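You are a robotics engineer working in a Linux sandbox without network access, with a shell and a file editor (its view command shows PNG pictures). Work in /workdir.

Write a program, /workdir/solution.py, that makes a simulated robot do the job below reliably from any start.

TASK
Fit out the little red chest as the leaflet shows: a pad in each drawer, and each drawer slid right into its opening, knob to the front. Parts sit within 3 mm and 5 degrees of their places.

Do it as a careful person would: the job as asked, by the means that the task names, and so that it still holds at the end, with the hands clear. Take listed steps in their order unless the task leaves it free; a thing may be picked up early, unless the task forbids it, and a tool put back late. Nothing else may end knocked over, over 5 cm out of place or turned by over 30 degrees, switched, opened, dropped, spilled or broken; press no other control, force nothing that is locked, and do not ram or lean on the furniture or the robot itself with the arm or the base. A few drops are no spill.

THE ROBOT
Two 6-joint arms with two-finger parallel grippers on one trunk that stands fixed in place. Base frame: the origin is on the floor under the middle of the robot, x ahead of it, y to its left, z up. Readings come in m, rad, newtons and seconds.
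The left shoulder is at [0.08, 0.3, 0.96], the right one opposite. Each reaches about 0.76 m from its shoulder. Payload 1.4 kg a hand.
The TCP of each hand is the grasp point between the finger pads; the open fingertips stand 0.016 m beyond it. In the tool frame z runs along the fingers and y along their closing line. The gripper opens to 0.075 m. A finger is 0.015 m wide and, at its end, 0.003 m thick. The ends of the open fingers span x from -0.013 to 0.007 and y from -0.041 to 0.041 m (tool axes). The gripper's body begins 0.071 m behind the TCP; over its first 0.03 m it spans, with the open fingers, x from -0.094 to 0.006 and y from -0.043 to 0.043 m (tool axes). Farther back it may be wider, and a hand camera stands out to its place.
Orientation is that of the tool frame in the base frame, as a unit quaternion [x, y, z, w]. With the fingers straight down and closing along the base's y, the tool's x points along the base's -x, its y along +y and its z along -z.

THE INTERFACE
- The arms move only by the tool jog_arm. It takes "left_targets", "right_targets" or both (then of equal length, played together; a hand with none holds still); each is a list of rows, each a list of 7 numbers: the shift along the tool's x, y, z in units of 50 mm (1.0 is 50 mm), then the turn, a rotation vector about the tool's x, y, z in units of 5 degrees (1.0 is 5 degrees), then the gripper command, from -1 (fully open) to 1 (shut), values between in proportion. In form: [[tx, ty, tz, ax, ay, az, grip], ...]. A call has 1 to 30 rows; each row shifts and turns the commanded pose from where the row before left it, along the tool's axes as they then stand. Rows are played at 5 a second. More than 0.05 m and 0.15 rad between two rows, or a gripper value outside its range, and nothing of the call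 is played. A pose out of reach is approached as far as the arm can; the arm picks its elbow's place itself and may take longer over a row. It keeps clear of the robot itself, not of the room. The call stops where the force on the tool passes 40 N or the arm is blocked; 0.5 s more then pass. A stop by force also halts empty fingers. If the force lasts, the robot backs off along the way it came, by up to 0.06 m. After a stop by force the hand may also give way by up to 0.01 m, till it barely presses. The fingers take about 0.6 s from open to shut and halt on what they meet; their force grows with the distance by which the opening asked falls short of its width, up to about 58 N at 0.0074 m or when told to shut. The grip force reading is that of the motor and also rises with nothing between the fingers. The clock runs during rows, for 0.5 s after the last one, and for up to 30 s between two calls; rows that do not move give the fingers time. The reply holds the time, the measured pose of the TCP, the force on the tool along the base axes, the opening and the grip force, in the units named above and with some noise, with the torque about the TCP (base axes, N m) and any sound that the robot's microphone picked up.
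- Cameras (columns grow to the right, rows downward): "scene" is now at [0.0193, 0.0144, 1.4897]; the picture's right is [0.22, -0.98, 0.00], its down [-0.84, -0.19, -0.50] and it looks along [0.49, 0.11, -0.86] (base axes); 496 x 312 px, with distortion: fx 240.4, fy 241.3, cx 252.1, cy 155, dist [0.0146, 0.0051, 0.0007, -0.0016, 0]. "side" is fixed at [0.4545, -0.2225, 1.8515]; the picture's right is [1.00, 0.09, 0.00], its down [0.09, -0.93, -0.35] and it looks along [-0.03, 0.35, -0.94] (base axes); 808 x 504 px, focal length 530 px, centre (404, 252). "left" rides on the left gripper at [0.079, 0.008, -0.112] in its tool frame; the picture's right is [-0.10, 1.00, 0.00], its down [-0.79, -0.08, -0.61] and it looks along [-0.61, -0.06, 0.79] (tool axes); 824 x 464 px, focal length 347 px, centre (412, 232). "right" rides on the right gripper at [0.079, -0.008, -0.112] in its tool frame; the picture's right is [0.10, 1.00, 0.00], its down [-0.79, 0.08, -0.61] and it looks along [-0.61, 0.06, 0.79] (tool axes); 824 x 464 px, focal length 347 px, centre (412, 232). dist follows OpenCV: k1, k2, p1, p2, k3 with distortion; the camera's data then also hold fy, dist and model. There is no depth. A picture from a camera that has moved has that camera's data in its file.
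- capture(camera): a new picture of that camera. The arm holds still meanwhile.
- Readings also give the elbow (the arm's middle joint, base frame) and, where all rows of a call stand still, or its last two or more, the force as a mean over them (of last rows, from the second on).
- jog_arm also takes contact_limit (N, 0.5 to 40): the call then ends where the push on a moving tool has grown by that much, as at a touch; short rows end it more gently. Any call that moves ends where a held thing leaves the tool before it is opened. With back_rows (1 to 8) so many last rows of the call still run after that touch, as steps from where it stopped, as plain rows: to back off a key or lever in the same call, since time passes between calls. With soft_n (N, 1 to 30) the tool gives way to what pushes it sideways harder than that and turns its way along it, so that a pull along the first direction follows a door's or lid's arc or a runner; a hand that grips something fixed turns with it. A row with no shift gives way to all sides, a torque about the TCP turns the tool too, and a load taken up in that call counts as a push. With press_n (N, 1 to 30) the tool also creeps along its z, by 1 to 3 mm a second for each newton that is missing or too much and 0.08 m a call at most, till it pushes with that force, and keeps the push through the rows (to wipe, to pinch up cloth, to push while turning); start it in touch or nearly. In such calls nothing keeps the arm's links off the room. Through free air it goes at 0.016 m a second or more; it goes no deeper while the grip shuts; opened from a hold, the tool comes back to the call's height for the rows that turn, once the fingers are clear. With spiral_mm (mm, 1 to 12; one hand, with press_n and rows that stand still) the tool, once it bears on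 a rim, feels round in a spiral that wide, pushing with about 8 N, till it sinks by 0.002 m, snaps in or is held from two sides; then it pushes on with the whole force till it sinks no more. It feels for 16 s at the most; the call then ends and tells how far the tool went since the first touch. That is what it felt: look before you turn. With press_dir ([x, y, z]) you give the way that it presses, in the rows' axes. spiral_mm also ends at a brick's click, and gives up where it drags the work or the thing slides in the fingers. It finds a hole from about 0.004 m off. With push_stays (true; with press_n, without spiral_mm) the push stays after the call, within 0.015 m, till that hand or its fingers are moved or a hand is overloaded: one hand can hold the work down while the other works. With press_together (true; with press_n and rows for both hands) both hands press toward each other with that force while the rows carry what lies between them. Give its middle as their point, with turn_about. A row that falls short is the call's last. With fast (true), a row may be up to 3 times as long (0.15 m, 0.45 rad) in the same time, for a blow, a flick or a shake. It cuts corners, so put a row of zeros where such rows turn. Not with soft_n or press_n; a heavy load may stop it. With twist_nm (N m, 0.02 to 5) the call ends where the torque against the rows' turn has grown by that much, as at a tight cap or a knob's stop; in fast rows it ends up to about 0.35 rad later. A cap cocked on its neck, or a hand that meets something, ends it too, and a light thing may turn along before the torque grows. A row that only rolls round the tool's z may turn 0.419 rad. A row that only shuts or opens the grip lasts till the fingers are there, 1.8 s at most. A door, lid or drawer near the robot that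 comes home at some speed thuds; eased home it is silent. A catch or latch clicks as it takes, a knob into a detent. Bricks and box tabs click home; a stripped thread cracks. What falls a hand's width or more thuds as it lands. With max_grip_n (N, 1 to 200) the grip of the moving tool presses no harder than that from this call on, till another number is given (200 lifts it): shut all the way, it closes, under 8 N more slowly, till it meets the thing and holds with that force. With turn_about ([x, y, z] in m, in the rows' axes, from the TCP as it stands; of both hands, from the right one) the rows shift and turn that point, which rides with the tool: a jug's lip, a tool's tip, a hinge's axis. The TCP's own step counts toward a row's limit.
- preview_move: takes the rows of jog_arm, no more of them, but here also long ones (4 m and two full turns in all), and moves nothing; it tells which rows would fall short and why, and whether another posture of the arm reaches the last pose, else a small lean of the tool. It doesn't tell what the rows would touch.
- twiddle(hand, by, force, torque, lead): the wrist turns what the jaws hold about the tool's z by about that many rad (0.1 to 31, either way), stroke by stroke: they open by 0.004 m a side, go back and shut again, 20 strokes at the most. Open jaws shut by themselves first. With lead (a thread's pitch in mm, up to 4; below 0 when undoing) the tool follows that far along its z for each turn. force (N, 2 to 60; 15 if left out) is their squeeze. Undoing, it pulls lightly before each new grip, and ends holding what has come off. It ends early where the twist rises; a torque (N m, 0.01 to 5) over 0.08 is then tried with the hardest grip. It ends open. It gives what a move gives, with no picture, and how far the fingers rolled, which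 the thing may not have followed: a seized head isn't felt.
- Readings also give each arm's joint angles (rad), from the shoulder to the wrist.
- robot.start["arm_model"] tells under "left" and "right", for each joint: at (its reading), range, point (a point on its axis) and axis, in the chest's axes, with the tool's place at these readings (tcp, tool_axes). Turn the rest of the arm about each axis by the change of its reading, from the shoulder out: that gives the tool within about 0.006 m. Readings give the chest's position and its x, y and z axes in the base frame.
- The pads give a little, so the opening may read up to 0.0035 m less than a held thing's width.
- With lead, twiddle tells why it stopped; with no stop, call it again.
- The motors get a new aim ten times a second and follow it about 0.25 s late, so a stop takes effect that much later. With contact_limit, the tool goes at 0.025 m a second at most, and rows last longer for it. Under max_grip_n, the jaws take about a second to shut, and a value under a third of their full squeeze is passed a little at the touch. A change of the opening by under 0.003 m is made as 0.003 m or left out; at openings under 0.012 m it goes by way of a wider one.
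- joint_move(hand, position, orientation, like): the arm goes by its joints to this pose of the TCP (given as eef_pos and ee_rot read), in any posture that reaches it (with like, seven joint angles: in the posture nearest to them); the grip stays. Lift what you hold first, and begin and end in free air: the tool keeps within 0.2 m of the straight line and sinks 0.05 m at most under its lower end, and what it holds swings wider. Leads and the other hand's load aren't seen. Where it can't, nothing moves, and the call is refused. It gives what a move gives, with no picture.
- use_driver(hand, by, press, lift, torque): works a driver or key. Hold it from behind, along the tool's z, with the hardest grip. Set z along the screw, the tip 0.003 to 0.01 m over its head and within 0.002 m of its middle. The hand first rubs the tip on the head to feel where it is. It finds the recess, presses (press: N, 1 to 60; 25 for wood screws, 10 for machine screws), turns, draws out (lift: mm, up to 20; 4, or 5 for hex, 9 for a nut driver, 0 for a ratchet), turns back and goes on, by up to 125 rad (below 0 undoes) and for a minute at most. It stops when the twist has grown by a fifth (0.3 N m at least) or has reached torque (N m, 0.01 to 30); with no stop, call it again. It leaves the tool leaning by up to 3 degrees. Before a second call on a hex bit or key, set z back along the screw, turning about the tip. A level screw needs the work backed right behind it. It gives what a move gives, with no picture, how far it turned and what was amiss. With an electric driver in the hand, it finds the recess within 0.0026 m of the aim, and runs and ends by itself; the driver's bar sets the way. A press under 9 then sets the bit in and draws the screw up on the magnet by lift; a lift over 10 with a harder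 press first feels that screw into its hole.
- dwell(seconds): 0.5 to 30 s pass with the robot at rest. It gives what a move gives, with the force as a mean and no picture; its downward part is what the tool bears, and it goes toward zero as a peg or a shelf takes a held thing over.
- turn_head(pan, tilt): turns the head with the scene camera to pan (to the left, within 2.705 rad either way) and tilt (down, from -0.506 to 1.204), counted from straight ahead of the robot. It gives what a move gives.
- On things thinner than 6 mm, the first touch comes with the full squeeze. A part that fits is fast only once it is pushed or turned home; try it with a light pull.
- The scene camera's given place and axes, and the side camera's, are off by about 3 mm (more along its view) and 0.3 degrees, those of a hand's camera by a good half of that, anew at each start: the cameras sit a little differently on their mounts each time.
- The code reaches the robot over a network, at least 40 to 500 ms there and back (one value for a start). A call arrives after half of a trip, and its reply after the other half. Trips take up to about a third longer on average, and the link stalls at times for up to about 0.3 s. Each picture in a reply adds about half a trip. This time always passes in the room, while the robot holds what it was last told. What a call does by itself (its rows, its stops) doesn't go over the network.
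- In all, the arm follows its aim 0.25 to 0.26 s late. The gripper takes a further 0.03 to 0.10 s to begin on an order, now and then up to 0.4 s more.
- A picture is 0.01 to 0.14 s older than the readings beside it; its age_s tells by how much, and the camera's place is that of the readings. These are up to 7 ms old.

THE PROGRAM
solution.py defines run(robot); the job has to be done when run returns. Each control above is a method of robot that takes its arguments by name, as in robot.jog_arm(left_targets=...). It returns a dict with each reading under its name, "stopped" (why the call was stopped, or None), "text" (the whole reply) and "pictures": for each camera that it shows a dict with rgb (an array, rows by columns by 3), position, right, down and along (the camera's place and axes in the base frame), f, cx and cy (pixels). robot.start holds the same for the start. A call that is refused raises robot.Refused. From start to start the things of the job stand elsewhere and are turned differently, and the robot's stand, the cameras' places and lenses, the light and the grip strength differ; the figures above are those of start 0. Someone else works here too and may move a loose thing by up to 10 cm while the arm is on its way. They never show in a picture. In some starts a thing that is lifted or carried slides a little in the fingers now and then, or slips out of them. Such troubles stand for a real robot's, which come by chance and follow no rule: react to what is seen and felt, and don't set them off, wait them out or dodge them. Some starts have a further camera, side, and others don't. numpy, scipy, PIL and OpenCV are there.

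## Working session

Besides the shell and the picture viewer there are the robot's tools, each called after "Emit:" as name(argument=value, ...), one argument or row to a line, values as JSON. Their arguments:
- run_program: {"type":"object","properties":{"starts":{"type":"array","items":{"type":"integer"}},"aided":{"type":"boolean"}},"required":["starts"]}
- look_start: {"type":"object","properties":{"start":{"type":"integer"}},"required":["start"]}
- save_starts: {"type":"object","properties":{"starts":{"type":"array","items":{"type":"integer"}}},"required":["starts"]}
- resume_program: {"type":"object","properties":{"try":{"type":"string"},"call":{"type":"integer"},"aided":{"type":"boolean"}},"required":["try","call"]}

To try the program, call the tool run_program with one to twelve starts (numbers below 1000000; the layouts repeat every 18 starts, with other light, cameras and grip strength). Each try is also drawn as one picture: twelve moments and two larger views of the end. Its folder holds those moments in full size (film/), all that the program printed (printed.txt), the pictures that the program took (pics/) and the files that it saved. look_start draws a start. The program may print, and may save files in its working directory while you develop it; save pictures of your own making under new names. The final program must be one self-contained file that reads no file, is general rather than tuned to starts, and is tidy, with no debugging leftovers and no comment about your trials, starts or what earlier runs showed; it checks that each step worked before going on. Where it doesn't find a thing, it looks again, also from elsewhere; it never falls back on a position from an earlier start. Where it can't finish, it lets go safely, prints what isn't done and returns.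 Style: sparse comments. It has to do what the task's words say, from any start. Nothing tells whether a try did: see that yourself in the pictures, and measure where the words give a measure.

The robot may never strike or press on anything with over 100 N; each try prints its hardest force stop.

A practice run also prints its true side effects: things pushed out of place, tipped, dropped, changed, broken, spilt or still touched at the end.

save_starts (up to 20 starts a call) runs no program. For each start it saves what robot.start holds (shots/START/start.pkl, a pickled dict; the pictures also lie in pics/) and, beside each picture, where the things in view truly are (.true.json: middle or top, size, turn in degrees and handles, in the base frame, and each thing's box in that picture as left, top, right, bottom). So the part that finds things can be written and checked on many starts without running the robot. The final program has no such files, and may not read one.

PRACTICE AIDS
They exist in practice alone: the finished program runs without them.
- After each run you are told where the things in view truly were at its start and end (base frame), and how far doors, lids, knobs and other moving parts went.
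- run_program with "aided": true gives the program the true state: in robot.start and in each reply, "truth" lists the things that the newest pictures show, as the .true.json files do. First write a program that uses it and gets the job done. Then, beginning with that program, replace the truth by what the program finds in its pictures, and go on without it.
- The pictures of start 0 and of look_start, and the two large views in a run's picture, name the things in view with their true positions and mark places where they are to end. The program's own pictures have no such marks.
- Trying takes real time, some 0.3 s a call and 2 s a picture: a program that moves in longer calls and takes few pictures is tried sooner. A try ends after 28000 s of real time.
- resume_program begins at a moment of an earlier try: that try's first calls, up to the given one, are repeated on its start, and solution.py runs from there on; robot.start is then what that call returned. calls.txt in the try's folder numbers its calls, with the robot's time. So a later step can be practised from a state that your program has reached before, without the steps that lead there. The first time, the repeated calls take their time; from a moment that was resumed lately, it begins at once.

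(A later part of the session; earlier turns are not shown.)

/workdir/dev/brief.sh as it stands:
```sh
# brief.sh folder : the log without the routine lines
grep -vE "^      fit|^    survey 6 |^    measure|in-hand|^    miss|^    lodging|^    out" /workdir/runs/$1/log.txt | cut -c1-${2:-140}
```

Emit:
run_program(
  starts=[0,3,4,5,12,2,10,1,7,14,15,16],
  aided=true,
)

```text
start 0: the program ran to its end; ended at 243 s after 124 calls; force stops 0; side effects: chest purple is still touched; picture: runs/024_start0/film.png
truly, at the start (base frame, m): drawer chest case middle [0.367, 0.091, 0.785], turned 116.0 degrees; card drawer middle [0.541, -0.148, 0.755], turned -27.0 degrees; brooch pad middle [0.445, 0.388, 0.751], turned -74.0 degrees; card drawer middle [0.435, 0.227, 0.755], turned -39.0 degrees; brooch pad middle [0.686, -0.019, 0.751], turned -12.0 degrees; card drawer middle [0.498, -0.016, 0.755], turned -42.0 degrees; ring pad middle [0.408, 0.479, 0.751], turned -34.0 degrees; card drawer middle [0.223, 0.267, 0.755], turned -82.0 degrees; ring pad middle [0.61, 0.102, 0.751], turned -67.0 degrees; leaflet middle [0.69, 0.389, 0.873], turned -44.0 degrees
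truly, at the end (base frame, m): drawer chest case middle [0.367, 0.091, 0.785], turned 115.0 degrees; card drawer middle [0.513, 0.11, 0.755], turned -24.0 degrees; brooch pad middle [0.445, 0.388, 0.751], turned -74.0 degrees; card drawer middle [0.435, 0.227, 0.755], turned -39.0 degrees; brooch pad middle [0.515, 0.117, 0.754], turned -24.0 degrees; card drawer middle [0.498, -0.016, 0.755], turned -42.0 degrees; ring pad middle [0.408, 0.479, 0.751], turned -34.0 degrees; card drawer middle [0.236, 0.264, 0.755], turned -83.0 degrees; ring pad middle [0.61, 0.102, 0.751], turned -67.0 degrees; leaflet middle [0.69, 0.389, 0.873], turned -44.0 degrees
Looking again: row 1 steps farther than a row can; nothing moved
Looking again: row 1 steps farther than a row can; nothing moved
Looking again: row 1 steps farther than a row can; nothing moved
Looking again: row 1 steps farther than a row can; nothing moved
Looking again: row 1 steps farther than a row can; nothing moved
Looking again: row 1 steps farther than a row can; nothing moved
Looking again: row 1 steps farther than a row can; nothing moved
Looking again: row 1 steps farther than a row can; nothing moved
Looking again: row 1 steps farther than a row can; nothing moved
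Looking again: row 1 steps farther than a row can; nothing moved
Looking again: row 1 steps farther than a row can; nothing moved
Looking again: row 1 steps farther than a row can; nothing moved
Looking again: row 1 steps farther than a row can; nothing moved
Looking again: row 1 steps farther than a row can; nothing moved
Looking again: row 1 steps farther than a row can; nothing moved
Looking again: row 1 steps farther than a row can; nothing moved
Looking again: row 1 steps farther than a row can; nothing moved
Looking again: row 1 steps farther than a row can; nothing moved
Looking again: row 1 steps farther than a row can; nothing moved
Looking again: row 1 steps farther than a row can; nothing moved
Looking again: row 1 steps farther than a row can; nothing moved
Looking again: row 1 steps farther than a row can; nothing moved
Looking again: row 1 steps farther than a row can; nothing moved
Looking again: row 1 steps farther than a row can; nothing moved
Looking again: row 1 steps farther than a row can; nothing moved
Not done: the teal drawer isn't home in its opening; no pad is seated in the yellow drawer; the yellow drawer isn't home in its opening; no pad is seated in the pink drawer; the pink drawer isn't home in its opening; no pad is seated in the purple drawer; the purple drawer isn't home in its opening

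start 3: the program ran to its end; ended at 1310 s after 610 calls; force stops 0; side effects: none; picture: runs/024_start3/film.png
truly, at the start (base frame, m): drawer chest case middle [0.41, 0.051, 0.785], turned 66.0 degrees; card drawer middle [0.24, -0.207, 0.755], turned -139.0 degrees; brooch pad middle [0.575, -0.03, 0.751], turned -165.0 degrees; card drawer middle [0.574, 0.116, 0.755], turned -119.0 degrees; brooch pad middle [0.38, -0.285, 0.751], turned -1.0 degrees; card drawer middle [0.309, -0.049, 0.755], turned -141.0 degrees; ring pad middle [0.721, 0.154, 0.751], turned 88.0 degrees; card drawer middle [0.599, 0.26, 0.755], turned -153.0 degrees; ring pad middle [0.436, -0.122, 0.751], turned -168.0 degrees; movement cover middle [0.166, -0.378, 0.756], turned -45.0 degrees; parts rest middle [0.184, -0.396, 0.747], turned -45.0 degrees; wing knob middle [0.216, -0.428, 0.759], turned -135.0 degrees; long divider middle [0.117, -0.456, 0.761], turned -45.0 degrees; leaflet middle [0.672, -0.27, 0.873], turned -124.0 degrees; short divider middle [0.085, -0.488, 0.761], turned -45.0 degrees
truly, at the end (base frame, m): drawer chest case middle [0.456, 0.04, 0.785], turned 3.0 degrees; card drawer middle [0.427, 0.029, 0.775], turned 3.0 degrees; brooch pad middle [0.487, 0.039, 0.774], turned -176.0 degrees; card drawer middle [0.488, 0.032, 0.775], turned 4.0 degrees; brooch pad middle [0.426, 0.037, 0.774], turned 3.0 degrees; card drawer middle [0.426, 0.029, 0.81], turned 3.0 degrees; ring pad middle [0.487, 0.04, 0.809], turned -176.0 degrees; card drawer middle [0.488, 0.032, 0.81], turned 4.0 degrees; ring pad middle [0.425, 0.037, 0.809], turned -177.0 degrees; short divider middle [0.085, -0.488, 0.761], turned -45.0 degrees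; long divider middle [0.117, -0.456, 0.761], turned -45.0 degrees; short divider middle [0.053, -0.52, 0.761], turned -45.0 degrees; divider rack middle [0.085, -0.488, 0.748], turned -135.0 degrees; wing knob middle [0.216, -0.428, 0.759], turned -135.0 degrees; movement cover middle [0.166, -0.378, 0.756], turned -45.0 degrees; parts rest middle [0.184, -0.396, 0.747], turned -45.0 degrees
Looking again: the right arm was stopped: it fell short
Looking again: the right arm was stopped: it fell short
Looking again: the right arm was stopped: it fell short
Each drawer has its pad and is home

start 4: the program ran to its end; ended at 1237 s after 566 calls; force stops 0; side effects: none; picture: runs/024_start4/film.png
truly, at the start (base frame, m): drawer chest case middle [0.456, 0.033, 0.785], turned 66.0 degrees; card drawer middle [0.207, -0.177, 0.755], turned 36.0 degrees; brooch pad middle [0.648, 0.056, 0.751], turned -155.0 degrees; card drawer middle [0.515, 0.17, 0.755], turned -143.0 degrees; brooch pad middle [0.373, -0.305, 0.751], turned -137.0 degrees; card drawer middle [0.315, -0.083, 0.755], turned -141.0 degrees; ring pad middle [0.725, 0.182, 0.751], turned -115.0 degrees; card drawer middle [0.606, 0.237, 0.755], turned 35.0 degrees; ring pad middle [0.395, -0.182, 0.751], turned -111.0 degrees; movement cover middle [0.166, -0.378, 0.756], turned -45.0 degrees; parts rest middle [0.184, -0.396, 0.747], turned -45.0 degrees; wing knob middle [0.216, -0.428, 0.759], turned -135.0 degrees; long divider middle [0.117, -0.456, 0.761], turned -45.0 degrees; leaflet middle [0.708, -0.247, 0.873], turned -129.0 degrees
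truly, at the end (base frame, m): drawer chest case middle [0.413, 0.029, 0.785], turned 17.0 degrees; card drawer middle [0.386, 0.011, 0.775], turned 17.0 degrees; brooch pad middle [0.443, 0.036, 0.774], turned 17.0 degrees; card drawer middle [0.445, 0.029, 0.775], turned 17.0 degrees; brooch pad middle [0.385, 0.018, 0.774], turned 17.0 degrees; card drawer middle [0.386, 0.011, 0.81], turned 18.0 degrees; ring pad middle [0.442, 0.036, 0.809], turned -163.0 degrees; card drawer middle [0.444, 0.029, 0.81], turned 17.0 degrees; ring pad middle [0.384, 0.018, 0.809], turned 18.0 degrees; long divider middle [0.117, -0.456, 0.761], turned -45.0 degrees; short divider middle [0.085, -0.488, 0.761], turned -45.0 degrees; short divider middle [0.053, -0.52, 0.761], turned -45.0 degrees; divider rack middle [0.085, -0.488, 0.748], turned -135.0 degrees; wing knob middle [0.216, -0.428, 0.759], turned -135.0 degrees; movement cover middle [0.166, -0.378, 0.756], turned -45.0 degrees; parts rest middle [0.184, -0.396, 0.747], turned -45.0 degrees
Each drawer has its pad and is home

start 5: the program ran to its end; ended at 562 s after 304 calls; force stops 0; side effects: chest teal is still touched; picture: runs/024_start5/film.png
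truly, at the start (base frame, m): drawer chest case middle [0.436, 0.078, 0.785], turned 71.0 degrees; card drawer middle [0.257, -0.256, 0.755], turned -39.0 degrees; brooch pad middle [0.629, -0.04, 0.751], turned -109.0 degrees; card drawer middle [0.586, 0.133, 0.755], turned -110.0 degrees; brooch pad middle [0.501, -0.309, 0.751], turned -133.0 degrees; card drawer middle [0.307, -0.105, 0.755], turned -169.0 degrees; ring pad middle [0.712, 0.014, 0.751], turned -154.0 degrees; card drawer middle [0.655, 0.213, 0.755], turned -152.0 degrees; ring pad middle [0.521, -0.146, 0.751], turned -79.0 degrees; wing knob middle [0.216, -0.428, 0.759], turned -135.0 degrees; long divider middle [0.117, -0.456, 0.761], turned -45.0 degrees; movement cover middle [0.166, -0.378, 0.756], turned -45.0 degrees; parts rest middle [0.184, -0.396, 0.747], turned -45.0 degrees; short divider middle [0.085, -0.488, 0.761], turned -45.0 degrees; divider rack middle [0.085, -0.488, 0.748], turned -135.0 degrees; short divider middle [0.053, -0.52, 0.761], turned -45.0 degrees
truly, at the end (base frame, m): drawer chest case middle [0.545, -0.048, 0.882], turned 25.0 degrees; card drawer middle [0.54, -0.098, 0.855], turned 22.0 degrees; brooch pad middle [0.63, -0.079, 0.751], turned -89.0 degrees; card drawer middle [0.425, -0.279, 0.755], turned -129.0 degrees; brooch pad middle [0.537, -0.091, 0.856], turned 22.0 degrees; card drawer middle [0.307, -0.105, 0.755], turned -169.0 degrees; ring pad middle [0.6, 0.113, 0.751], turned -144.0 degrees; card drawer middle [0.655, 0.213, 0.755], turned -152.0 degrees; ring pad middle [0.521, -0.146, 0.751], turned -79.0 degrees; leaflet middle [0.774, -0.188, 0.873], turned -127.0 degrees
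Looking again: the teal drawer jams in its opening
Looking again: out of the right arm's reach
Looking again: out of the right arm's reach
Looking again: out of the right arm's reach
Looking again: out of the right arm's reach
Looking again: out of the right arm's reach
Looking again: out of the right arm's reach
Looking again: out of the right arm's reach
Looking again: out of the right arm's reach
Looking again: out of the right arm's reach
Looking again: out of the right arm's reach
Looking again: out of the right arm's reach
Looking again: out of the right arm's reach
Looking again: out of the right arm's reach
Looking again: out of the right arm's reach
Looking again: out of the right arm's reach
Looking again: out of the right arm's reach
Looking again: out of the right arm's reach
Looking again: out of the right arm's reach
Looking again: out of the right arm's reach
Looking again: out of the right arm's reach
Looking again: out of the right arm's reach
Looking again: out of the right arm's reach
Looking again: out of the right arm's reach
Looking again: out of the right arm's reach
Not done: the teal drawer isn't home in its opening; no pad is seated in the yellow drawer; the yellow drawer isn't home in its opening; no pad is seated in the pink drawer; the pink drawer isn't home in its opening; no pad is seated in the purple drawer; the purple drawer isn't home in its opening

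start 12: the program ran to its end; ended at 1892 s after 838 calls; force stops 0; side effects: none; picture: runs/024_start12/film.png
truly, at the start (base frame, m): drawer chest case middle [0.4, 0.041, 0.785], turned -53.0 degrees; card drawer middle [0.208, -0.135, 0.755], turned -138.0 degrees; brooch pad middle [0.629, -0.043, 0.751], turned 147.0 degrees; card drawer middle [0.524, 0.098, 0.755], turned -168.0 degrees; brooch pad middle [0.328, -0.222, 0.751], turned -70.0 degrees; card drawer middle [0.516, -0.123, 0.755], turned -141.0 degrees; ring pad middle [0.742, 0.042, 0.751], turned -119.0 degrees; card drawer middle [0.65, 0.219, 0.755], turned -163.0 degrees; ring pad middle [0.379, -0.118, 0.751], turned -149.0 degrees; movement cover middle [0.166, -0.378, 0.756], turned -45.0 degrees; parts rest middle [0.184, -0.396, 0.747], turned -45.0 degrees; wing knob middle [0.216, -0.428, 0.759], turned -135.0 degrees; divider rack middle [0.085, -0.488, 0.748], turned -135.0 degrees
truly, at the end (base frame, m): drawer chest case middle [0.475, 0.104, 0.785], turned -44.0 degrees; card drawer middle [0.446, 0.118, 0.775], turned -44.0 degrees; brooch pad middle [0.496, 0.081, 0.774], turned 136.0 degrees; card drawer middle [0.49, 0.076, 0.775], turned -44.0 degrees; brooch pad middle [0.452, 0.123, 0.774], turned -44.0 degrees; card drawer middle [0.446, 0.118, 0.81], turned -44.0 degrees; ring pad middle [0.601, 0.218, 0.766], turned -159.0 degrees; card drawer middle [0.598, 0.225, 0.755], turned -159.0 degrees; ring pad middle [0.452, 0.124, 0.809], turned 136.0 degrees; long divider middle [0.117, -0.456, 0.761], turned -45.0 degrees; short divider middle [0.085, -0.488, 0.761], turned -45.0 degrees; short divider middle [0.053, -0.52, 0.761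], turned -45.0 degrees; wing knob middle [0.216, -0.428, 0.759], turned -135.0 degrees; divider rack middle [0.085, -0.488, 0.748], turned -135.0 degrees; movement cover middle [0.166, -0.378, 0.756], turned -45.0 degrees; parts rest middle [0.184, -0.396, 0.747], turned -45.0 degrees
Looking again: the pink drawer's pad isn't seated
Looking again: the cream part has moved
Looking again: the purple drawer's pad isn't seated
Looking again: the purple drawer's pad isn't seated
Looking again: the purple drawer's pad isn't seated
Looking again: the purple drawer's pad isn't seated
Looking again: the purple drawer's pad isn't seated
Looking again: the purple drawer's pad isn't seated
Looking again: the purple drawer's pad isn't seated
Looking again: the purple drawer's pad isn't seated
Looking again: the purple drawer's pad isn't seated
Looking again: the purple drawer's pad isn't seated
Looking again: the purple drawer's pad isn't seated
Looking again: the purple drawer's pad isn't seated
Looking again: the purple drawer's pad isn't seated
Looking again: the purple drawer's pad isn't seated
Looking again: the purple drawer's pad isn't seated
Looking again: the purple drawer's pad isn't seated
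Looking again: the purple drawer's pad isn't seated
Looking again: the purple drawer's pad isn't seated
Looking again: the purple drawer's pad isn't seated
Not done: no pad is seated in the purple drawer; the purple drawer isn't home in its opening

start 2: the program ran to its end; ended at 889 s after 410 calls; force stops 0; side effects: none; picture: runs/024_start2/film.png
truly, at the start (base frame, m): drawer chest case middle [0.528, 0.085, 0.785], turned -23.0 degrees; card drawer middle [0.438, -0.277, 0.755], turned -83.0 degrees; brooch pad middle [0.533, 0.228, 0.751], turned -82.0 degrees; card drawer middle [0.376, 0.216, 0.755], turned -92.0 degrees; brooch pad middle [0.615, -0.275, 0.751], turned -90.0 degrees; card drawer middle [0.435, -0.107, 0.755], turned -66.0 degrees; ring pad middle [0.526, 0.332, 0.751], turned -97.0 degrees; card drawer middle [0.389, 0.299, 0.755], turned 97.0 degrees; ring pad middle [0.567, -0.177, 0.751], turned -88.0 degrees; movement cover middle [0.485, -0.45, 0.756], turned 0.0 degrees; long divider middle [0.505, -0.54, 0.761], turned 0.0 degrees; parts rest middle [0.51, -0.45, 0.747], turned 0.0 degrees; short divider middle [0.505, -0.585, 0.761], turned 0.0 degrees; wing knob middle [0.555, -0.45, 0.759], turned -90.0 degrees; divider rack middle [0.505, -0.585, 0.748], turned -90.0 degrees; short divider middle [0.505, -0.63, 0.761], turned 0.0 degrees
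truly, at the end (base frame, m): drawer chest case middle [0.533, 0.09, 0.785], turned -20.0 degrees; card drawer middle [0.501, 0.091, 0.775], turned -19.0 degrees; brooch pad middle [0.561, 0.077, 0.774], turned -20.0 degrees; card drawer middle [0.558, 0.07, 0.775], turned -20.0 degrees; brooch pad middle [0.503, 0.097, 0.774], turned -19.0 degrees; card drawer middle [0.501, 0.091, 0.81], turned -20.0 degrees; ring pad middle [0.561, 0.078, 0.809], turned 160.0 degrees; card drawer middle [0.559, 0.071, 0.81], turned -20.0 degrees; ring pad middle [0.504, 0.098, 0.809], turned -19.0 degrees; movement cover middle [0.485, -0.45, 0.756], turned 0.0 degrees; long divider middle [0.505, -0.54, 0.761], turned 0.0 degrees; short divider middle [0.505, -0.585, 0.761], turned 0.0 degrees; divider rack middle [0.505, -0.585, 0.748], turned -90.0 degrees; parts rest middle [0.51, -0.45, 0.747], turned 0.0 degrees; short divider middle [0.505, -0.63, 0.761], turned 0.0 degrees
Each drawer has its pad and is home

start 10: the program ran to its end; ended at 1358 s after 662 calls; force stops 0; side effects: none; picture: runs/024_start10/film.png
truly, at the start (base frame, m): drawer chest case middle [0.506, -0.088, 0.785], turned 61.0 degrees; card drawer middle [0.295, -0.412, 0.755], turned -95.0 degrees; brooch pad middle [0.482, 0.037, 0.751], turned -82.0 degrees; card drawer middle [0.22, -0.084, 0.755], turned -7.0 degrees; brooch pad middle [0.52, -0.384, 0.751], turned -78.0 degrees; card drawer middle [0.299, -0.233, 0.755], turned 132.0 degrees; ring pad middle [0.483, 0.153, 0.751], turned -96.0 degrees; card drawer middle [0.303, 0.068, 0.755], turned -56.0 degrees; ring pad middle [0.463, -0.276, 0.751], turned -59.0 degrees; leaflet middle [0.703,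 -0.167, 0.873], turned -91.0 degrees
truly, at the end (base frame, m): drawer chest case middle [0.484, -0.064, 0.785], turned 14.0 degrees; card drawer middle [0.456, -0.08, 0.775], turned 14.0 degrees; brooch pad middle [0.514, -0.058, 0.774], turned -166.0 degrees; card drawer middle [0.516, -0.066, 0.775], turned 14.0 degrees; brooch pad middle [0.454, -0.073, 0.774], turned 14.0 degrees; card drawer middle [0.455, -0.08, 0.81], turned 14.0 degrees; ring pad middle [0.514, -0.059, 0.809], turned -165.0 degrees; card drawer middle [0.516, -0.066, 0.81], turned 15.0 degrees; ring pad middle [0.454, -0.074, 0.809], turned -166.0 degrees; movement cover middle [0.385, -0.6, 0.756], turned 0.0 degrees; parts rest middle [0.41, -0.6, 0.747], turned 0.0 degrees; long divider middle [0.405, -0.69, 0.761], turned 0.0 degrees; wing knob middle [0.455, -0.6, 0.759], turned -90.0 degrees; short divider middle [0.405, -0.735, 0.761], turned 0.0 degrees; divider rack middle [0.405, -0.735, 0.748], turned -90.0 degrees; short divider middle [0.405, -0.78, 0.761], turned 0.0 degrees
truly, parts that move: glue warmer heat switch turns from -7 (shut) to 7 (open) degrees: -7 at the start, -7 to -7 on the way, -7 at the end
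Looking again: out of the right arm's reach
Each drawer has its pad and is home

start 1: the program ran to its end; ended at 1276 s after 667 calls; force stops 0; side effects: none; picture: runs/024_start1/film.png
truly, at the start (base frame, m): drawer chest case middle [0.539, 0.094, 0.785], turned 110.0 degrees; card drawer middle [0.368, -0.168, 0.755], turned -98.0 degrees; brooch pad middle [0.507, 0.246, 0.751], turned -96.0 degrees; card drawer middle [0.352, 0.192, 0.755], turned 126.0 degrees; brooch pad middle [0.559, -0.175, 0.751], turned 41.0 degrees; card drawer middle [0.331, -0.051, 0.755], turned -59.0 degrees; ring pad middle [0.492, 0.36, 0.751], turned -67.0 degrees; card drawer middle [0.31, 0.368, 0.755], turned -166.0 degrees; ring pad middle [0.471, -0.027, 0.751], turned -87.0 degrees; movement cover middle [0.435, -0.4, 0.756], turned 0.0 degrees
truly, at the end (base frame, m): drawer chest case middle [0.389, 0.038, 0.785], turned 162.0 degrees; card drawer middle [0.421, 0.038, 0.775], turned 162.0 degrees; brooch pad middle [0.361, 0.051, 0.774], turned -19.0 degrees; card drawer middle [0.363, 0.057, 0.775], turned 161.0 degrees; brooch pad middle [0.419, 0.031, 0.774], turned -18.0 degrees; card drawer middle [0.421, 0.037, 0.81], turned 161.0 degrees; ring pad middle [0.361, 0.05, 0.809], turned -18.0 degrees; card drawer middle [0.364, 0.056, 0.81], turned 162.0 degrees; ring pad middle [0.419, 0.03, 0.809], turned 161.0 degrees; movement cover middle [0.435, -0.4, 0.756], turned 0.0 degrees; long divider middle [0.455, -0.49, 0.761], turned 0.0 degrees; short divider middle [0.455, -0.535, 0.761], turned 0.0 degrees; short divider middle [0.455, -0.58, 0.761], turned 0.0 degrees; divider rack middle [0.455, -0.535, 0.748],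 turned -90.0 degrees; parts rest middle [0.46, -0.4, 0.747], turned 0.0 degrees; wing knob middle [0.505, -0.4, 0.759], turned -90.0 degrees
Looking again: the fingers met something at the pink part
Looking again: the fingers met something at the pink part
Each drawer has its pad and is home

start 7: the program ran to its end; ended at 1159 s after 499 calls; force stops 0; side effects: none; picture: runs/024_start7/film.png
truly, at the start (base frame, m): drawer chest case middle [0.507, -0.064, 0.785], turned 93.0 degrees; card drawer middle [0.372, -0.304, 0.755], turned -91.0 degrees; brooch pad middle [0.55, 0.188, 0.751], turned -90.0 degrees; card drawer middle [0.335, 0.074, 0.755], turned -62.0 degrees; brooch pad middle [0.685, -0.311, 0.751], turned -78.0 degrees; card drawer middle [0.354, -0.179, 0.755], turned -133.0 degrees; ring pad middle [0.617, 0.277, 0.751], turned -87.0 degrees; card drawer middle [0.337, 0.25, 0.755], turned -89.0 degrees; ring pad middle [0.516, -0.199, 0.751], turned 69.0 degrees
truly, at the end (base frame, m): drawer chest case middle [0.46, 0.007, 0.785], turned 171.0 degrees; card drawer middle [0.492, 0.011, 0.775], turned 170.0 degrees; brooch pad middle [0.431, 0.014, 0.774], turned 170.0 degrees; card drawer middle [0.432, 0.021, 0.775], turned 170.0 degrees; brooch pad middle [0.49, 0.004, 0.774], turned 170.0 degrees; card drawer middle [0.357, -0.183, 0.755], turned -133.0 degrees; ring pad middle [0.362, -0.189, 0.776], turned -133.0 degrees; card drawer middle [0.337, 0.25, 0.755], turned -89.0 degrees; ring pad middle [0.362, -0.188, 0.754], turned 47.0 degrees; movement cover middle [0.485, -0.5, 0.756], turned 0.0 degrees; long divider middle [0.505, -0.59, 0.761], turned 0.0 degrees; parts rest middle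 [0.51, -0.5, 0.747], turned 0.0 degrees; short divider middle [0.505, -0.635, 0.761], turned 0.0 degrees
Looking again: the chest part isn't where it was
Looking again: the pink drawer's pad isn't seated
Looking again: the pink drawer's pad isn't seated
Looking again: no way to get a pad into the pink drawer
Looking again: no way to get a pad into the pink drawer
Looking again: no way to get a pad into the pink drawer
Looking again: no way to get a pad into the pink drawer
Looking again: no way to get a pad into the pink drawer
Looking again: no way to get a pad into the pink drawer
Looking again: no way to get a pad into the pink drawer
Looking again: no way to get a pad into the pink drawer
Looking again: no way to get a pad into the pink drawer
Looking again: no way to get a pad into the pink drawer
Looking again: no way to get a pad into the pink drawer
Looking again: no way to get a pad into the pink drawer
Looking again: no way to get a pad into the pink drawer
Looking again: no way to get a pad into the pink drawer
Looking again: no way to get a pad into the pink drawer
Looking again: no way to get a pad into the pink drawer
Looking again: no way to get a pad into the pink drawer
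Looking again: no way to get a pad into the pink drawer
Not done: no pad is seated in the pink drawer; the pink drawer isn't home in its opening; no pad is seated in the purple drawer; the purple drawer isn't home in its opening

start 14: the program ran to its end; ended at 1193 s after 499 calls; force stops 0; side effects: none; picture: runs/024_start14/film.png
truly, at the start (base frame, m): drawer chest case middle [0.515, -0.066, 0.785], turned -1.0 degrees; card drawer middle [0.389, -0.372, 0.755], turned -30.0 degrees; brooch pad middle [0.549, 0.04, 0.751], turned -115.0 degrees; card drawer middle [0.358, 0.024, 0.755], turned -66.0 degrees; brooch pad middle [0.446, -0.244, 0.751], turned -86.0 degrees; card drawer middle [0.332, -0.124, 0.755], turned -110.0 degrees; ring pad middle [0.515, 0.14, 0.751], turned -93.0 degrees; card drawer middle [0.368, 0.17, 0.755], turned -43.0 degrees; ring pad middle [0.568, -0.173, 0.751], turned -80.0 degrees
truly, at the end (base frame, m): drawer chest case middle [0.517, -0.061, 0.785], turned -1.0 degrees; card drawer middle [0.486, -0.07, 0.775], turned -1.0 degrees; brooch pad middle [0.548, -0.064, 0.774], turned -1.0 degrees; card drawer middle [0.548, -0.071, 0.775], turned -1.0 degrees; brooch pad middle [0.486, -0.063, 0.774], turned 0.0 degrees; card drawer middle [0.486, -0.071, 0.81], turned 0.0 degrees; ring pad middle [0.547, -0.064, 0.809], turned -1.0 degrees; card drawer middle [0.547, -0.071, 0.81], turned -1.0 degrees; ring pad middle [0.486, -0.064, 0.809], turned 0.0 degrees; movement cover middle [0.485, -0.55, 0.756], turned 0.0 degrees; parts rest middle [0.51, -0.55, 0.747], turned 0.0 degrees; long divider middle [0.505, -0.64, 0.761], turned 0.0 degrees
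Looking again: the cream part has moved
Each drawer has its pad and is home

start 15: the program ran to its end; ended at 823 s after 386 calls; force stops 0; side effects: none; picture: runs/024_start15/film.png
truly, at the start (base frame, m): drawer chest case middle [0.532, 0.065, 0.785], turned -156.0 degrees; card drawer middle [0.445, -0.244, 0.755], turned -101.0 degrees; brooch pad middle [0.557, 0.201, 0.751], turned -79.0 degrees; card drawer middle [0.345, 0.124, 0.755], turned -125.0 degrees; brooch pad middle [0.579, -0.234, 0.751], turned -94.0 degrees; card drawer middle [0.352, -0.124, 0.755], turned -109.0 degrees; ring pad middle [0.55, 0.294, 0.751], turned -69.0 degrees; card drawer middle [0.391, 0.266, 0.755], turned 176.0 degrees; ring pad middle [0.502, -0.153, 0.751], turned -97.0 degrees; movement cover middle [0.485, -0.45, 0.756], turned 0.0 degrees; long divider middle [0.505, -0.54, 0.761], turned 0.0 degrees; parts rest middle [0.51, -0.45, 0.747], turned 0.0 degrees; short divider middle [0.505, -0.585, 0.761], turned 0.0 degrees; divider rack middle [0.505, -0.585, 0.748], turned -90.0 degrees; wing knob middle [0.555, -0.45, 0.759], turned -90.0 degrees; short divider middle [0.505, -0.63, 0.761], turned 0.0 degrees
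truly, at the end (base frame, m): drawer chest case middle [0.535, 0.064, 0.785], turned -158.0 degrees; card drawer middle [0.56, 0.085, 0.775], turned -157.0 degrees; brooch pad middle [0.506, 0.054, 0.774], turned -158.0 degrees; card drawer middle [0.503, 0.061, 0.775], turned -158.0 degrees; brooch pad middle [0.563, 0.078, 0.774], turned -157.0 degrees; card drawer middle [0.56, 0.085, 0.81], turned -158.0 degrees; ring pad middle [0.506, 0.055, 0.809], turned 22.0 degrees; card drawer middle [0.504, 0.061, 0.81], turned -158.0 degrees; ring pad middle [0.563, 0.078, 0.809], turned -158.0 degrees; movement cover middle [0.485, -0.45, 0.756], turned 0.0 degrees; long divider middle [0.505, -0.54, 0.761], turned 0.0 degrees; short divider middle [0.505, -0.585, 0.761], turned 0.0 degrees; parts rest middle [0.51, -0.45, 0.747], turned 0.0 degrees; divider rack middle [0.505, -0.585, 0.748], turned -90.0 degrees; short divider middle [0.505, -0.63, 0.761], turned 0.0 degrees
Looking again: the purple drawer's knob is at its other end
Each drawer has its pad and is home

start 16: the program ran to its end; ended at 920 s after 405 calls; force stops 0; side effects: none; picture: runs/024_start16/film.png
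truly, at the start (base frame, m): drawer chest case middle [0.543, -0.002, 0.785], turned -79.0 degrees; card drawer middle [0.393, -0.301, 0.755], turned -61.0 degrees; brooch pad middle [0.496, 0.193, 0.751], turned 93.0 degrees; card drawer middle [0.285, 0.114, 0.755], turned -85.0 degrees; brooch pad middle [0.577, -0.312, 0.751], turned -81.0 degrees; card drawer middle [0.295, -0.104, 0.755], turned -84.0 degrees; ring pad middle [0.571, 0.272, 0.751], turned -85.0 degrees; card drawer middle [0.298, 0.198, 0.755], turned -83.0 degrees; ring pad middle [0.529, -0.144, 0.751], turned -87.0 degrees
truly, at the end (base frame, m): drawer chest case middle [0.552, 0.001, 0.785], turned -84.0 degrees; card drawer middle [0.54, 0.03, 0.775], turned -83.0 degrees; brooch pad middle [0.553, -0.03, 0.774], turned 96.0 degrees; card drawer middle [0.546, -0.031, 0.775], turned -84.0 degrees; brooch pad middle [0.546, 0.031, 0.774], turned -83.0 degrees; card drawer middle [0.54, 0.031, 0.81], turned -84.0 degrees; ring pad middle [0.554, -0.031, 0.809], turned 96.0 degrees; card drawer middle [0.546, -0.031, 0.81], turned -84.0 degrees; ring pad middle [0.548, 0.032, 0.809], turned 96.0 degrees; movement cover middle [0.435, -0.5, 0.756], turned 0.0 degrees; long divider middle [0.455, -0.59, 0.761], turned 0.0 degrees; parts rest middle [0.46, -0.5, 0.747], turned 0.0 degrees; short divider middle [0.455, -0.635, 0.761], turned 0.0 degrees; divider rack middle [0.455, -0.635, 0.748], turned -90.0 degrees; short divider middle [0.455, -0.68, 0.761], turned 0.0 degrees; wing knob middle [0.505, -0.5, 0.759], turned -90.0 degrees
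Each drawer has its pad and is home
```

```bash
cd /workdir/dev; bash brief.sh 024_start0 200 | head -30; echo; bash brief.sh 024_start5 200 | tail -22 | head -20; tail -32 ../runs/024_start5/log.txt | cut -c1-220 | head -40
```

```text
   6 find_front 
    contrast 0.92359924 24 20
  14 pick right teal (551,-133,-26) g0
  23 put right (519,123,-21)
  37 drag right black (693,-11,168)>(609,-65,168) pinch lean 0.9
    survey 57 black (609,-65,168) > (623,-66,144) | brooch(616,-72,-36 z11)
  57 pick right black (623,-66,144) g10
  68 fill right teal (519,125,-22)
  86 drag left purple (230,269,-83)>(302,248,-83)  lean 0.2
      play 97 30  lag [ 52. -15.  -7.] at [258. 274. 759.] q3 2.41
      play 98 2  lag [ 52. -15.  -7.] at [258. 274. 759.] q3 2.41
      play 100 33 free lag [-114.  236.  239.] at [258. 274. 759.] q3 2.41
      play 101 17 free lag [  2.  -4. 123.] at [258. 274. 759.] q3 2.41
      play 102 17 free lag [  2.  -4. 123.] at [258. 274. 759.] q3 2.41
      play 103 17 free lag [  2.  -4. 123.] at [258. 274. 759.] q3 2.41
      play 104 17 free lag [  2.  -4. 123.] at [258. 274. 759.] q3 2.41
      play 105 17 free lag [  2.  -4. 123.] at [258. 274. 759.] q3 2.41
      play 106 17 free lag [  2.  -4. 123.] at [258. 274. 759.] q3 2.41
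      play 107 17 free lag [  2.  -4. 123.] at [258. 274. 759.] q3 2.41
      play 108 17 free lag [  2.  -4. 123.] at [258. 274. 759.] q3 2.41
      play 109 17 free lag [  2.  -4. 123.] at [258. 274. 759.] q3 2.41
      play 110 17 free lag [  2.  -4. 123.] at [258. 274. 759.] q3 2.41
      play 111 17 free lag [  2.  -4. 123.] at [258. 274. 759.] q3 2.41
      play 112 17 free lag [  2.  -4. 123.] at [258. 274. 759.] q3 2.41
      play 113 17 free lag [  2.  -4. 123.] at [258. 274. 759.] q3 2.41
      play 114 17 free lag [  2.  -4. 123.] at [258. 274. 759.] q3 2.41
      play 115 17 free lag [  2.  -4. 123.] at [258. 274. 759.] q3 2.41
      play 116 17 free lag [  2.  -4. 123.] at [258. 274. 759.] q3 2.41
      play 117 17 free lag [  2.  -4. 123.] at [258. 274. 759.] q3 2.41
      play 118 17 free lag [  2.  -4. 123.] at [258. 274. 759.] q3 2.41

 286 set_down 
 288 put right (283,-292,-162)
   !! put out of the right arm's reach
   !! set_down out of the right arm's reach
      play 290 2 free lag [ 6.  2. 19.] at [ 558. -132.  851.] q3 0.59
 290 set_down 
 292 put right (283,-292,-162)
   !! put out of the right arm's reach
   !! set_down out of the right arm's reach
 294 set_down 
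 296 put right (283,-292,-162)
   !! put out of the right arm's reach
   !! set_down out of the right arm's reach
 298 set_down 
 300 put right (283,-292,-162)
   !! put out of the right arm's reach
   !! set_down out of the right arm's reach
 302 set_down 
 304 put right (283,-292,-162)
   !! put out of the right arm's reach
   !! put out of the right arm's reach
   !! set_down out of the right arm's reach
 278 set_down 
 280 put right (283,-292,-162)
   !! put out of the right arm's reach
   !! set_down out of the right arm's reach
 282 set_down 
 284 put right (283,-292,-162)
   !! put out of the right arm's reach
   !! set_down out of the right arm's reach
 286 set_down 
 288 put right (283,-292,-162)
   !! put out of the right arm's reach
   !! set_down out of the right arm's reach
      play 290 2 free lag [ 6.  2. 19.] at [ 558. -132.  851.] q3 0.59
 290 set_down 
 292 put right (283,-292,-162)
   !! put out of the right arm's reach
   !! set_down out of the right arm's reach
 294 set_down 
 296 put right (283,-292,-162)
   !! put out of the right arm's reach
   !! set_down out of the right arm's reach
 298 set_down 
 300 put right (283,-292,-162)
   !! put out of the right arm's reach
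   !! set_down out of the right arm's reach
 302 set_down 
 304 put right (283,-292,-162)
   !! put out of the right arm's reach
   !! set_down out of the right arm's reach
end calls 304 clock 561.8 real 552
```

```bash
cd /workdir/dev; grep -n "slide" ../runs/024_start5/log.txt | head; n=$(grep -n "slide right" ../runs/024_start5/log.txt | head -1 | cut -d: -f1); sed -n "$n,+50p" ../runs/024_start5/log.txt | cut -c1-200; ls ../runs/024_start0/ | tail -8; grep -n "^ *9[0-9]" ../runs/024_start0/calls.txt | cut -c1-250
```

```text
66: 183 slide right cell 0 side 0 (408,21,18)
109:   !! slide the teal drawer jams in its opening
 183 slide right cell 0 side 0 (408,21,18)
    measure 187 chest [0.73 0.72 0.25] (408,21,18) > (406,15,21) | chest(404,18,21 z45)
      fit 187 teal 0.68 moved -0.2 -0.5 -2.1 / -2.9 0.0 0.1
      fit 187 teal 0.67 moved -0.1 -0.1 -0.1 / -0.2 0.3 0.1
      in-hand error [-1.4  1.7  0.5] tilt est 3 true 3
      fit 190 chest 0.73 moved 0.6 -1.8 1.8 / -0.3 -0.2 -0.3
      fit 190 chest 0.74 moved 0.2 0.1 0.1 / 0.2 -0.0 -0.3
      fit 190 teal 0.76 moved 0.1 0.6 0.1 / 0.4 -0.2 -0.0
      fit 190 teal 0.75 moved 0.0 0.6 -0.0 / 0.1 -0.1 -0.0
      in-hand error [-0.4  1.6  0.2] tilt est 7 true 7
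      fit 195 chest 0.77 moved 0.1 0.2 -0.2 / -0.3 0.1 -0.5
      fit 195 chest 0.77 moved 0.1 -0.2 -0.2 / -0.3 0.0 -0.2
      fit 195 teal 0.76 moved 0.0 0.4 -0.0 / 0.1 -0.0 0.0
      fit 195 teal 0.75 moved 0.0 0.2 -0.0 / 0.0 -0.1 0.0
      in-hand error [-0.   2.1 -0.5] tilt est 7 true 7
      fit 197 chest 0.76 moved 3.5 2.8 0.7 / 0.4 -0.4 1.7
      fit 197 chest 0.77 moved 0.1 0.3 0.2 / 0.3 -0.0 0.0
      fit 197 teal 0.78 moved 0.0 -0.0 0.3 / 0.4 0.0 -0.1
      fit 197 teal 0.79 moved 0.0 -0.1 0.0 / -0.0 -0.0 -0.0
      in-hand error [0.3 1.6 0.1] tilt est 3 true 3
    miss [-3.2 -1.7  1.8]
      fit 199 chest 0.74 moved -1.2 0.5 1.1 / 0.6 -0.2 -0.1
      fit 199 chest 0.74 moved 0.0 0.1 0.2 / 0.2 0.0 -0.0
      fit 199 teal 0.77 moved -0.0 -0.4 -0.0 / -0.1 0.1 -0.0
      fit 199 teal 0.77 moved -0.0 -0.3 -0.0 / -0.1 0.1 0.1
      in-hand error [ 0.4  3.5 -0.5] tilt est 1 true 1
    miss [ 1.  -1.3 -0.5] to go 17
      fit 201 chest 0.70 moved -0.6 3.5 -0.1 / -0.2 0.0 -1.7
      fit 201 chest 0.70 moved 0.4 0.5 -0.2 / -0.1 0.0 -0.5
      fit 201 teal 0.52 moved 0.0 -0.3 0.0 / -0.0 0.1 -0.0
      fit 201 teal 0.54 moved -0.0 -0.2 -0.1 / -0.2 0.2 0.0
      fit 201 teal 0.58 moved 0.2 1.3 8.3 / 1.4 0.2 0.0
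      fit 201 teal 0.53 moved 0.0 -5.1 -7.4 / -11.4 0.2 -0.0
      fit 201 teal 0.61 moved -0.1 5.9 0.5 / 1.1 0.3 -0.0
      fit 201 teal 0.11 moved 0.1 -4.0 4.8 / -1.1 0.1 -0.0
      in-hand error [ -0.    2.8 -14.9] tilt est 22 true 1
    miss [ -0.5 -14.2 -32.7] to go 12
      fit 203 chest 0.33 moved -3.1 -3.4 5.8 / -1.5 1.7 -1.0
      fit 203 chest 0.36 moved 0.4 0.1 0.1 / -0.0 0.2 -0.9
      fit 203 teal 0.56 moved 0.1 0.1 0.1 / 0.0 -0.0 0.0
      fit 203 teal 0.57 moved 0.0 0.5 0.9 / 1.2 -0.0 -0.0
      in-hand error [ -0.2   0.1 -21.4] tilt est 1 true 20
    miss [ -0.9  -0.3 -15.1] to go -2
   !! slide the teal drawer jams in its opening
 206 set_down 
 208 put right (283,-292,-162)
   !! put out of the right arm's reach
   !! set_down out of the right arm's reach
 210 set_down 
 212 put right (283,-292,-162)
   !! put out of the right arm's reach
v0041_black.jpg
v0061_black.jpg
v0068_sqblack.jpg
v0070_sqblack.jpg
v0070_teal.jpg
v0072_sqblack.jpg
v0080_teal.jpg
v0090_purple.jpg
90:90 217.2 s capture
91:91 219.2 s jog_arm
92:92 221.8 s jog_arm
93:93 222.9 s jog_arm
94:94 224.5 s jog_arm
95:95 227.2 s jog_arm
96:96 228.4 s jog_arm
97:97 235.2 s jog_arm
98:98 236.3 s jog_arm
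```

```bash
cd /workdir/runs; for s in 0 3 4 5 10 12 1 7; do echo "== $s"; grep -vE "^      fit|^    measure|in-hand" 024_start$s/log.txt | grep -A3 " drag " | grep -E " drag |play|survey|!!|SHORT|STOP" | cut -c1-170; done
```

```text
== 0
  37 drag right black (693,-11,168)>(609,-65,168) pinch lean 0.9
    survey 57 black (609,-65,168) > (623,-66,144) | brooch(616,-72,-36 z11)
  86 drag left purple (230,269,-83)>(302,248,-83)  lean 0.2
      play 97 30  lag [ 52. -15.  -7.] at [258. 274. 759.] q3 2.41
      play 98 2  lag [ 52. -15.  -7.] at [258. 274. 759.] q3 2.41
      play 100 33 free lag [-114.  236.  239.] at [258. 274. 759.] q3 2.41
== 3
  40 drag left cream (723,150,90)>(701,171,90) pinch lean 0.7
    survey 60 cream (701,171,90) > (701,170,82) | ring(695,173,82 z11)
 227 drag right black (581,-34,14)>(596,-8,14) pinch lean 0.7
  STOP 236 jog_arm stopped in row 2 (right hand): the held thing left the tool; the commanded pose is now the measured one
    survey 249 black (596,-8,14) > (609,4,-6) | brooch(603,9,173 z11)
 249 drag right black (609,4,-6)>(548,-111,-6) pinch lean 0.7
    survey 272 black (548,-111,-6) > (550,-112,-14) | brooch(544,-107,166 z11)
== 4
  12 drag right teal (202,-175,-143)>(276,-185,-143)  lean 0.5
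    survey 31 teal (276,-185,-143) > (261,-181,37) | drawer(258,-179,37 z15)
  58 drag left black (651,50,22)>(605,70,22) pinch lean 0.7
    survey 76 black (605,70,22) > (606,67,30) | brooch(603,72,-149 z11)
  76 drag left cream (727,173,59)>(687,144,59) pinch lean 0.7
 135 drag left black (606,67,30)>(633,18,30)  lean 0.5
    survey 155 black (633,18,30) > (640,14,34) | brooch(638,19,-145 z11)
 155 drag left black (640,14,34)>(646,43,34) pinch lean 0.7
    survey 177 black (646,43,34) > (653,43,40) | brooch(650,49,-138 z11)
== 5
  39 drag left black (631,-44,72)>(631,-82,107)  lean 0.5
    survey 56 black (631,-82,107) > (633,-82,90) | brooch(630,-79,-89 z11)
  80 drag left cream (715,10,26)>(596,117,26) pinch lean 0.9
    survey 115 cream (596,117,26) > (600,119,34) | ring(596,121,-145 z11)
== 10
  42 drag left yellow (219,-76,-5)>(249,-79,-5)  lean 0.4
      play 53 12  lag [ 18.  -2. -12.] at [233. -72. 761.] q3 1.57
      play 54 2  lag [ 17.  -1. -12.] at [233. -73. 762.] q3 1.57
    survey 61 yellow (249,-79,-5) > (227,-78,-7) | drawer(232,-80,-6 z15)
  61 drag right yellow (227,-78,-7)>(257,-82,-7)  lean 0.2
    survey 80 yellow (257,-82,-7) > (243,-84,-1) | drawer(246,-84,0 z15)
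  80 drag right yellow (243,-84,-1)>(273,-84,-1)  lean 0.4
      play 92 12  lag [28.  3. -9.] at [245. -93. 759.] q3 2.13
      play 93 2  lag [28.  3. -9.] at [246. -93. 758.] q3 2.13
    survey 100 yellow (273,-84,-1) > (244,-87,-0) | drawer(250,-88,0 z15)
 100 drag right yellow (244,-87,-0)>(266,-66,-0)  lean 0.2
    survey 119 yellow (266,-66,-0) > (253,-76,-1) | drawer(258,-78,0 z15)
== 12
  14 drag right teal (210,-141,-138)>(257,-124,-138)  lean 0.5
      play 26 17  lag [ 17.   9. -14.] at [ 245. -143.  764.] q3 1.80
      play 27 2  lag [ 17.   9. -14.] at [ 245. -143.  764.] q3 1.80
    survey 34 teal (257,-124,-138) > (238,-133,-140) | drawer(240,-132,-142 z15)
  60 drag left purple (644,203,15)>(569,213,15)  lean 0.6
    survey 79 purple (569,213,15) > (594,207,-160) | drawer(602,217,-160 z15)
 104 drag left cream (735,38,61)>(647,86,61) pinch lean 0.9
    survey 127 cream (647,86,61) > (652,90,71) | ring(657,93,-110 z11)
    survey 143 chest (459,88,-52) > (467,96,-43) | chest(468,100,-44 z45)
 414 drag left cream (652,90,71)>(672,112,71) pinch lean 0.7
   !! drag the cream part has moved
      play 420 3 free lag [ 4. -4. 18.] at [619. 102. 842.] q3 1.09
    survey 425 cream (702,26,72) > (708,17,79) | ring(714,19,-109 z11)
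 425 drag left cream (708,17,79)>(697,-38,79)  lean 0.9
      play 440 24  lag [ -9.  -2. -18.] at [703.   7. 769.] q3 0.73
    survey 448 cream (697,-38,79) > (704,-33,84) | ring(710,-31,-96 z11)
 448 drag right cream (704,-33,84)>(605,-23,84) pinch lean 0.9
    survey 472 cream (605,-23,84) > (604,-19,93) | ring(610,-16,-86 z11)
== 1
== 7
```

```bash
cd /workdir/runs; ls 024_start0/pics | tail -5; ls 024_start0/film; head -c 1500 024_start0/calls.txt | tail -c 300; bash ../dev/brief.sh 024_start7 170 | sed -n '1,200p' | grep -n -A45 "isn't where it was" | head -70
```

```text
101_right.png
108_scene.json
108_scene.png
113_left.json
113_left.png
00_0s.png
01_12s.png
02_40s.png
03_54s.png
04_72s.png
05_98s.png
06_120s.png
07_137s.png
08_163s.png
09_183s.png
10_216s.png
11_243s.png
_arm
66 158.1 s jog_arm
67 160.0 s jog_arm
68 160.3 s capture
69 163.5 s jog_arm
70 163.8 s capture
71 169.1 s jog_arm
72 169.3 s capture
73 170.9 s jog_arm
74 172.5 s jog_arm
75 179.2 s jog_arm
76 180.8 s jog_arm
77 183.0 s jog_arm
78 185.0 s jog_arm
79 187.8 s jog_arm
80 188.0 s capture
81 190.1 s8:   !! push the chest part isn't where it was
9-    survey 78 chest None > (509,-61,93) | chest(507,-64,93 z45)
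10-  78 push left (509,-61,93) stroke 8 x1 hand 17 > (516,-96,109)
11-    survey 91 chest (515,-97,110) > (515,-97,105) | chest(512,-99,105 z45)
12-  91 push right (515,-97,105) stroke 2 x2 hand 34 > (479,-37,137)
13- 104 push right (480,-35,136) stroke 2 x1 hand 34 > (451,-15,152)
14- 119 push right (451,-15,152) stroke 11 x1 hand 6 > (461,15,173)
15- 132 pick left black (553,191,90) g8
16- 143 put left (483,261,90)
17- 153 pick right teal (387,-303,-92) g0
18- 162 put right (469,-121,-92)
19- 172 pick left teal (468,-122,-92) g0
20- 183 slide left cell 0 side 0 (461,16,172)
21- 233 poke left cell 0 style 0
22- 255 pick left black (482,262,90) g7
23- 269 fill left yellow (343,78,-61)
24- 283 pick left yellow (346,81,-61) g2
25- 292 put left (315,139,170)
26- 307 pick left yellow (316,141,170) g0
27- 321 slide left cell 1 side 0 (464,7,171)
28- 345 poke left cell 1 style 0
29- 367 poke left cell 1 style 0
30- 390 pick right cream (526,-359,70) g7
31- 400 fill right pink (361,-181,-133)
32-   !! fill the pink drawer's pad isn't seated
33-    survey 416 cream None > (212,36,-86) | 
34- 416 pick left cream (621,282,93) g10
35- 425 fill left pink (365,-187,-133)
36-   !! fill the pink drawer's pad isn't seated
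37- 454 tamp right pink
38-    survey 465 pink (362,-185,-133) > (367,-189,-133) | drawer(362,-188,-133 z15) ring(362,-189,-133 z36) ring(362,-188,47 z14)
39-    survey 465 cream None > (211,-11,-95) | 
40-    survey 467 pink (367,-189,-133) > (367,-188,-133) | drawer(362,-188,-133 z15) ring(362,-189,-133 z36) ring(362,-188,47 z14)
41-    survey 469 pink (367,-188,-133) > (367,-188,-134) | drawer(362,-188,-133 z15) ring(362,-189,-133 z36) ring(362,-188,47 z14)
42-    survey 471 pink (367,-188,-134) > (367,-188,-133) | drawer(362,-188,-133 z15) ring(362,-189,-133 z36) ring(362,-188,47 z14)
43-    survey 473 pink (367,-188,-133) > (367,-188,-134) | drawer(362,-188,-133 z15) ring(362,-189,-133 z36) ring(362,-188,47 z14)
44-    survey 475 pink (367,-188,-134) > (367,-188,-133) | drawer(362,-188,-133 z15) ring(362,-189,-133 z36) ring(362,-188,47 z14)
45-    survey 477 pink (367,-188,-133) > (367,-189,-134) | drawer(362,-188,-133 z15) ring(362,-189,-133 z36) ring(362,-188,47 z14)
46-    survey 479 pink (367,-189,-134) > (367,-188,-133) | drawer(362,-188,-133 z15) ring(362,-189,-133 z36) ring(362,-188,47 z14)
47-    survey 481 pink (367,-188,-133) > (368,-189,-134) | drawer(362,-188,-133 z15) ring(362,-189,-133 z36) ring(362,-188,47 z14)
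48-    survey 483 pink (368,-189,-134) > (367,-188,-133) | drawer(362,-188,-133 z15) ring(362,-189,-133 z36) ring(362,-188,47 z14)
49-    survey 485 pink (367,-188,-133) > (367,-188,-134) | drawer(362,-188,-133 z15) ring(362,-189,-133 z36) ring(362,-188,47 z14)
50-    survey 487 pink (367,-188,-134) > (367,-188,-133) | drawer(362,-188,-133 z15) ring(362,-189,-133 z36) ring(362,-188,47 z14)
51-    survey 489 pink (367,-188,-133) > (367,-188,-134) | drawer(362,-188,-133 z15) ring(362,-189,-133 z36) ring(362,-188,47 z14)
52-    survey 491 pink (367,-188,-134) > (365,-187,-133) | drawer(362,-188,-133 z15) ring(362,-189,-133 z36) ring(362,-188,47 z14)
53-    survey 493 pink (365,-187,-133) > (367,-188,-133) | drawer(362,-188,-133 z15) ring(362,-189,-133 z36) ring(362,-188,47 z14)
```

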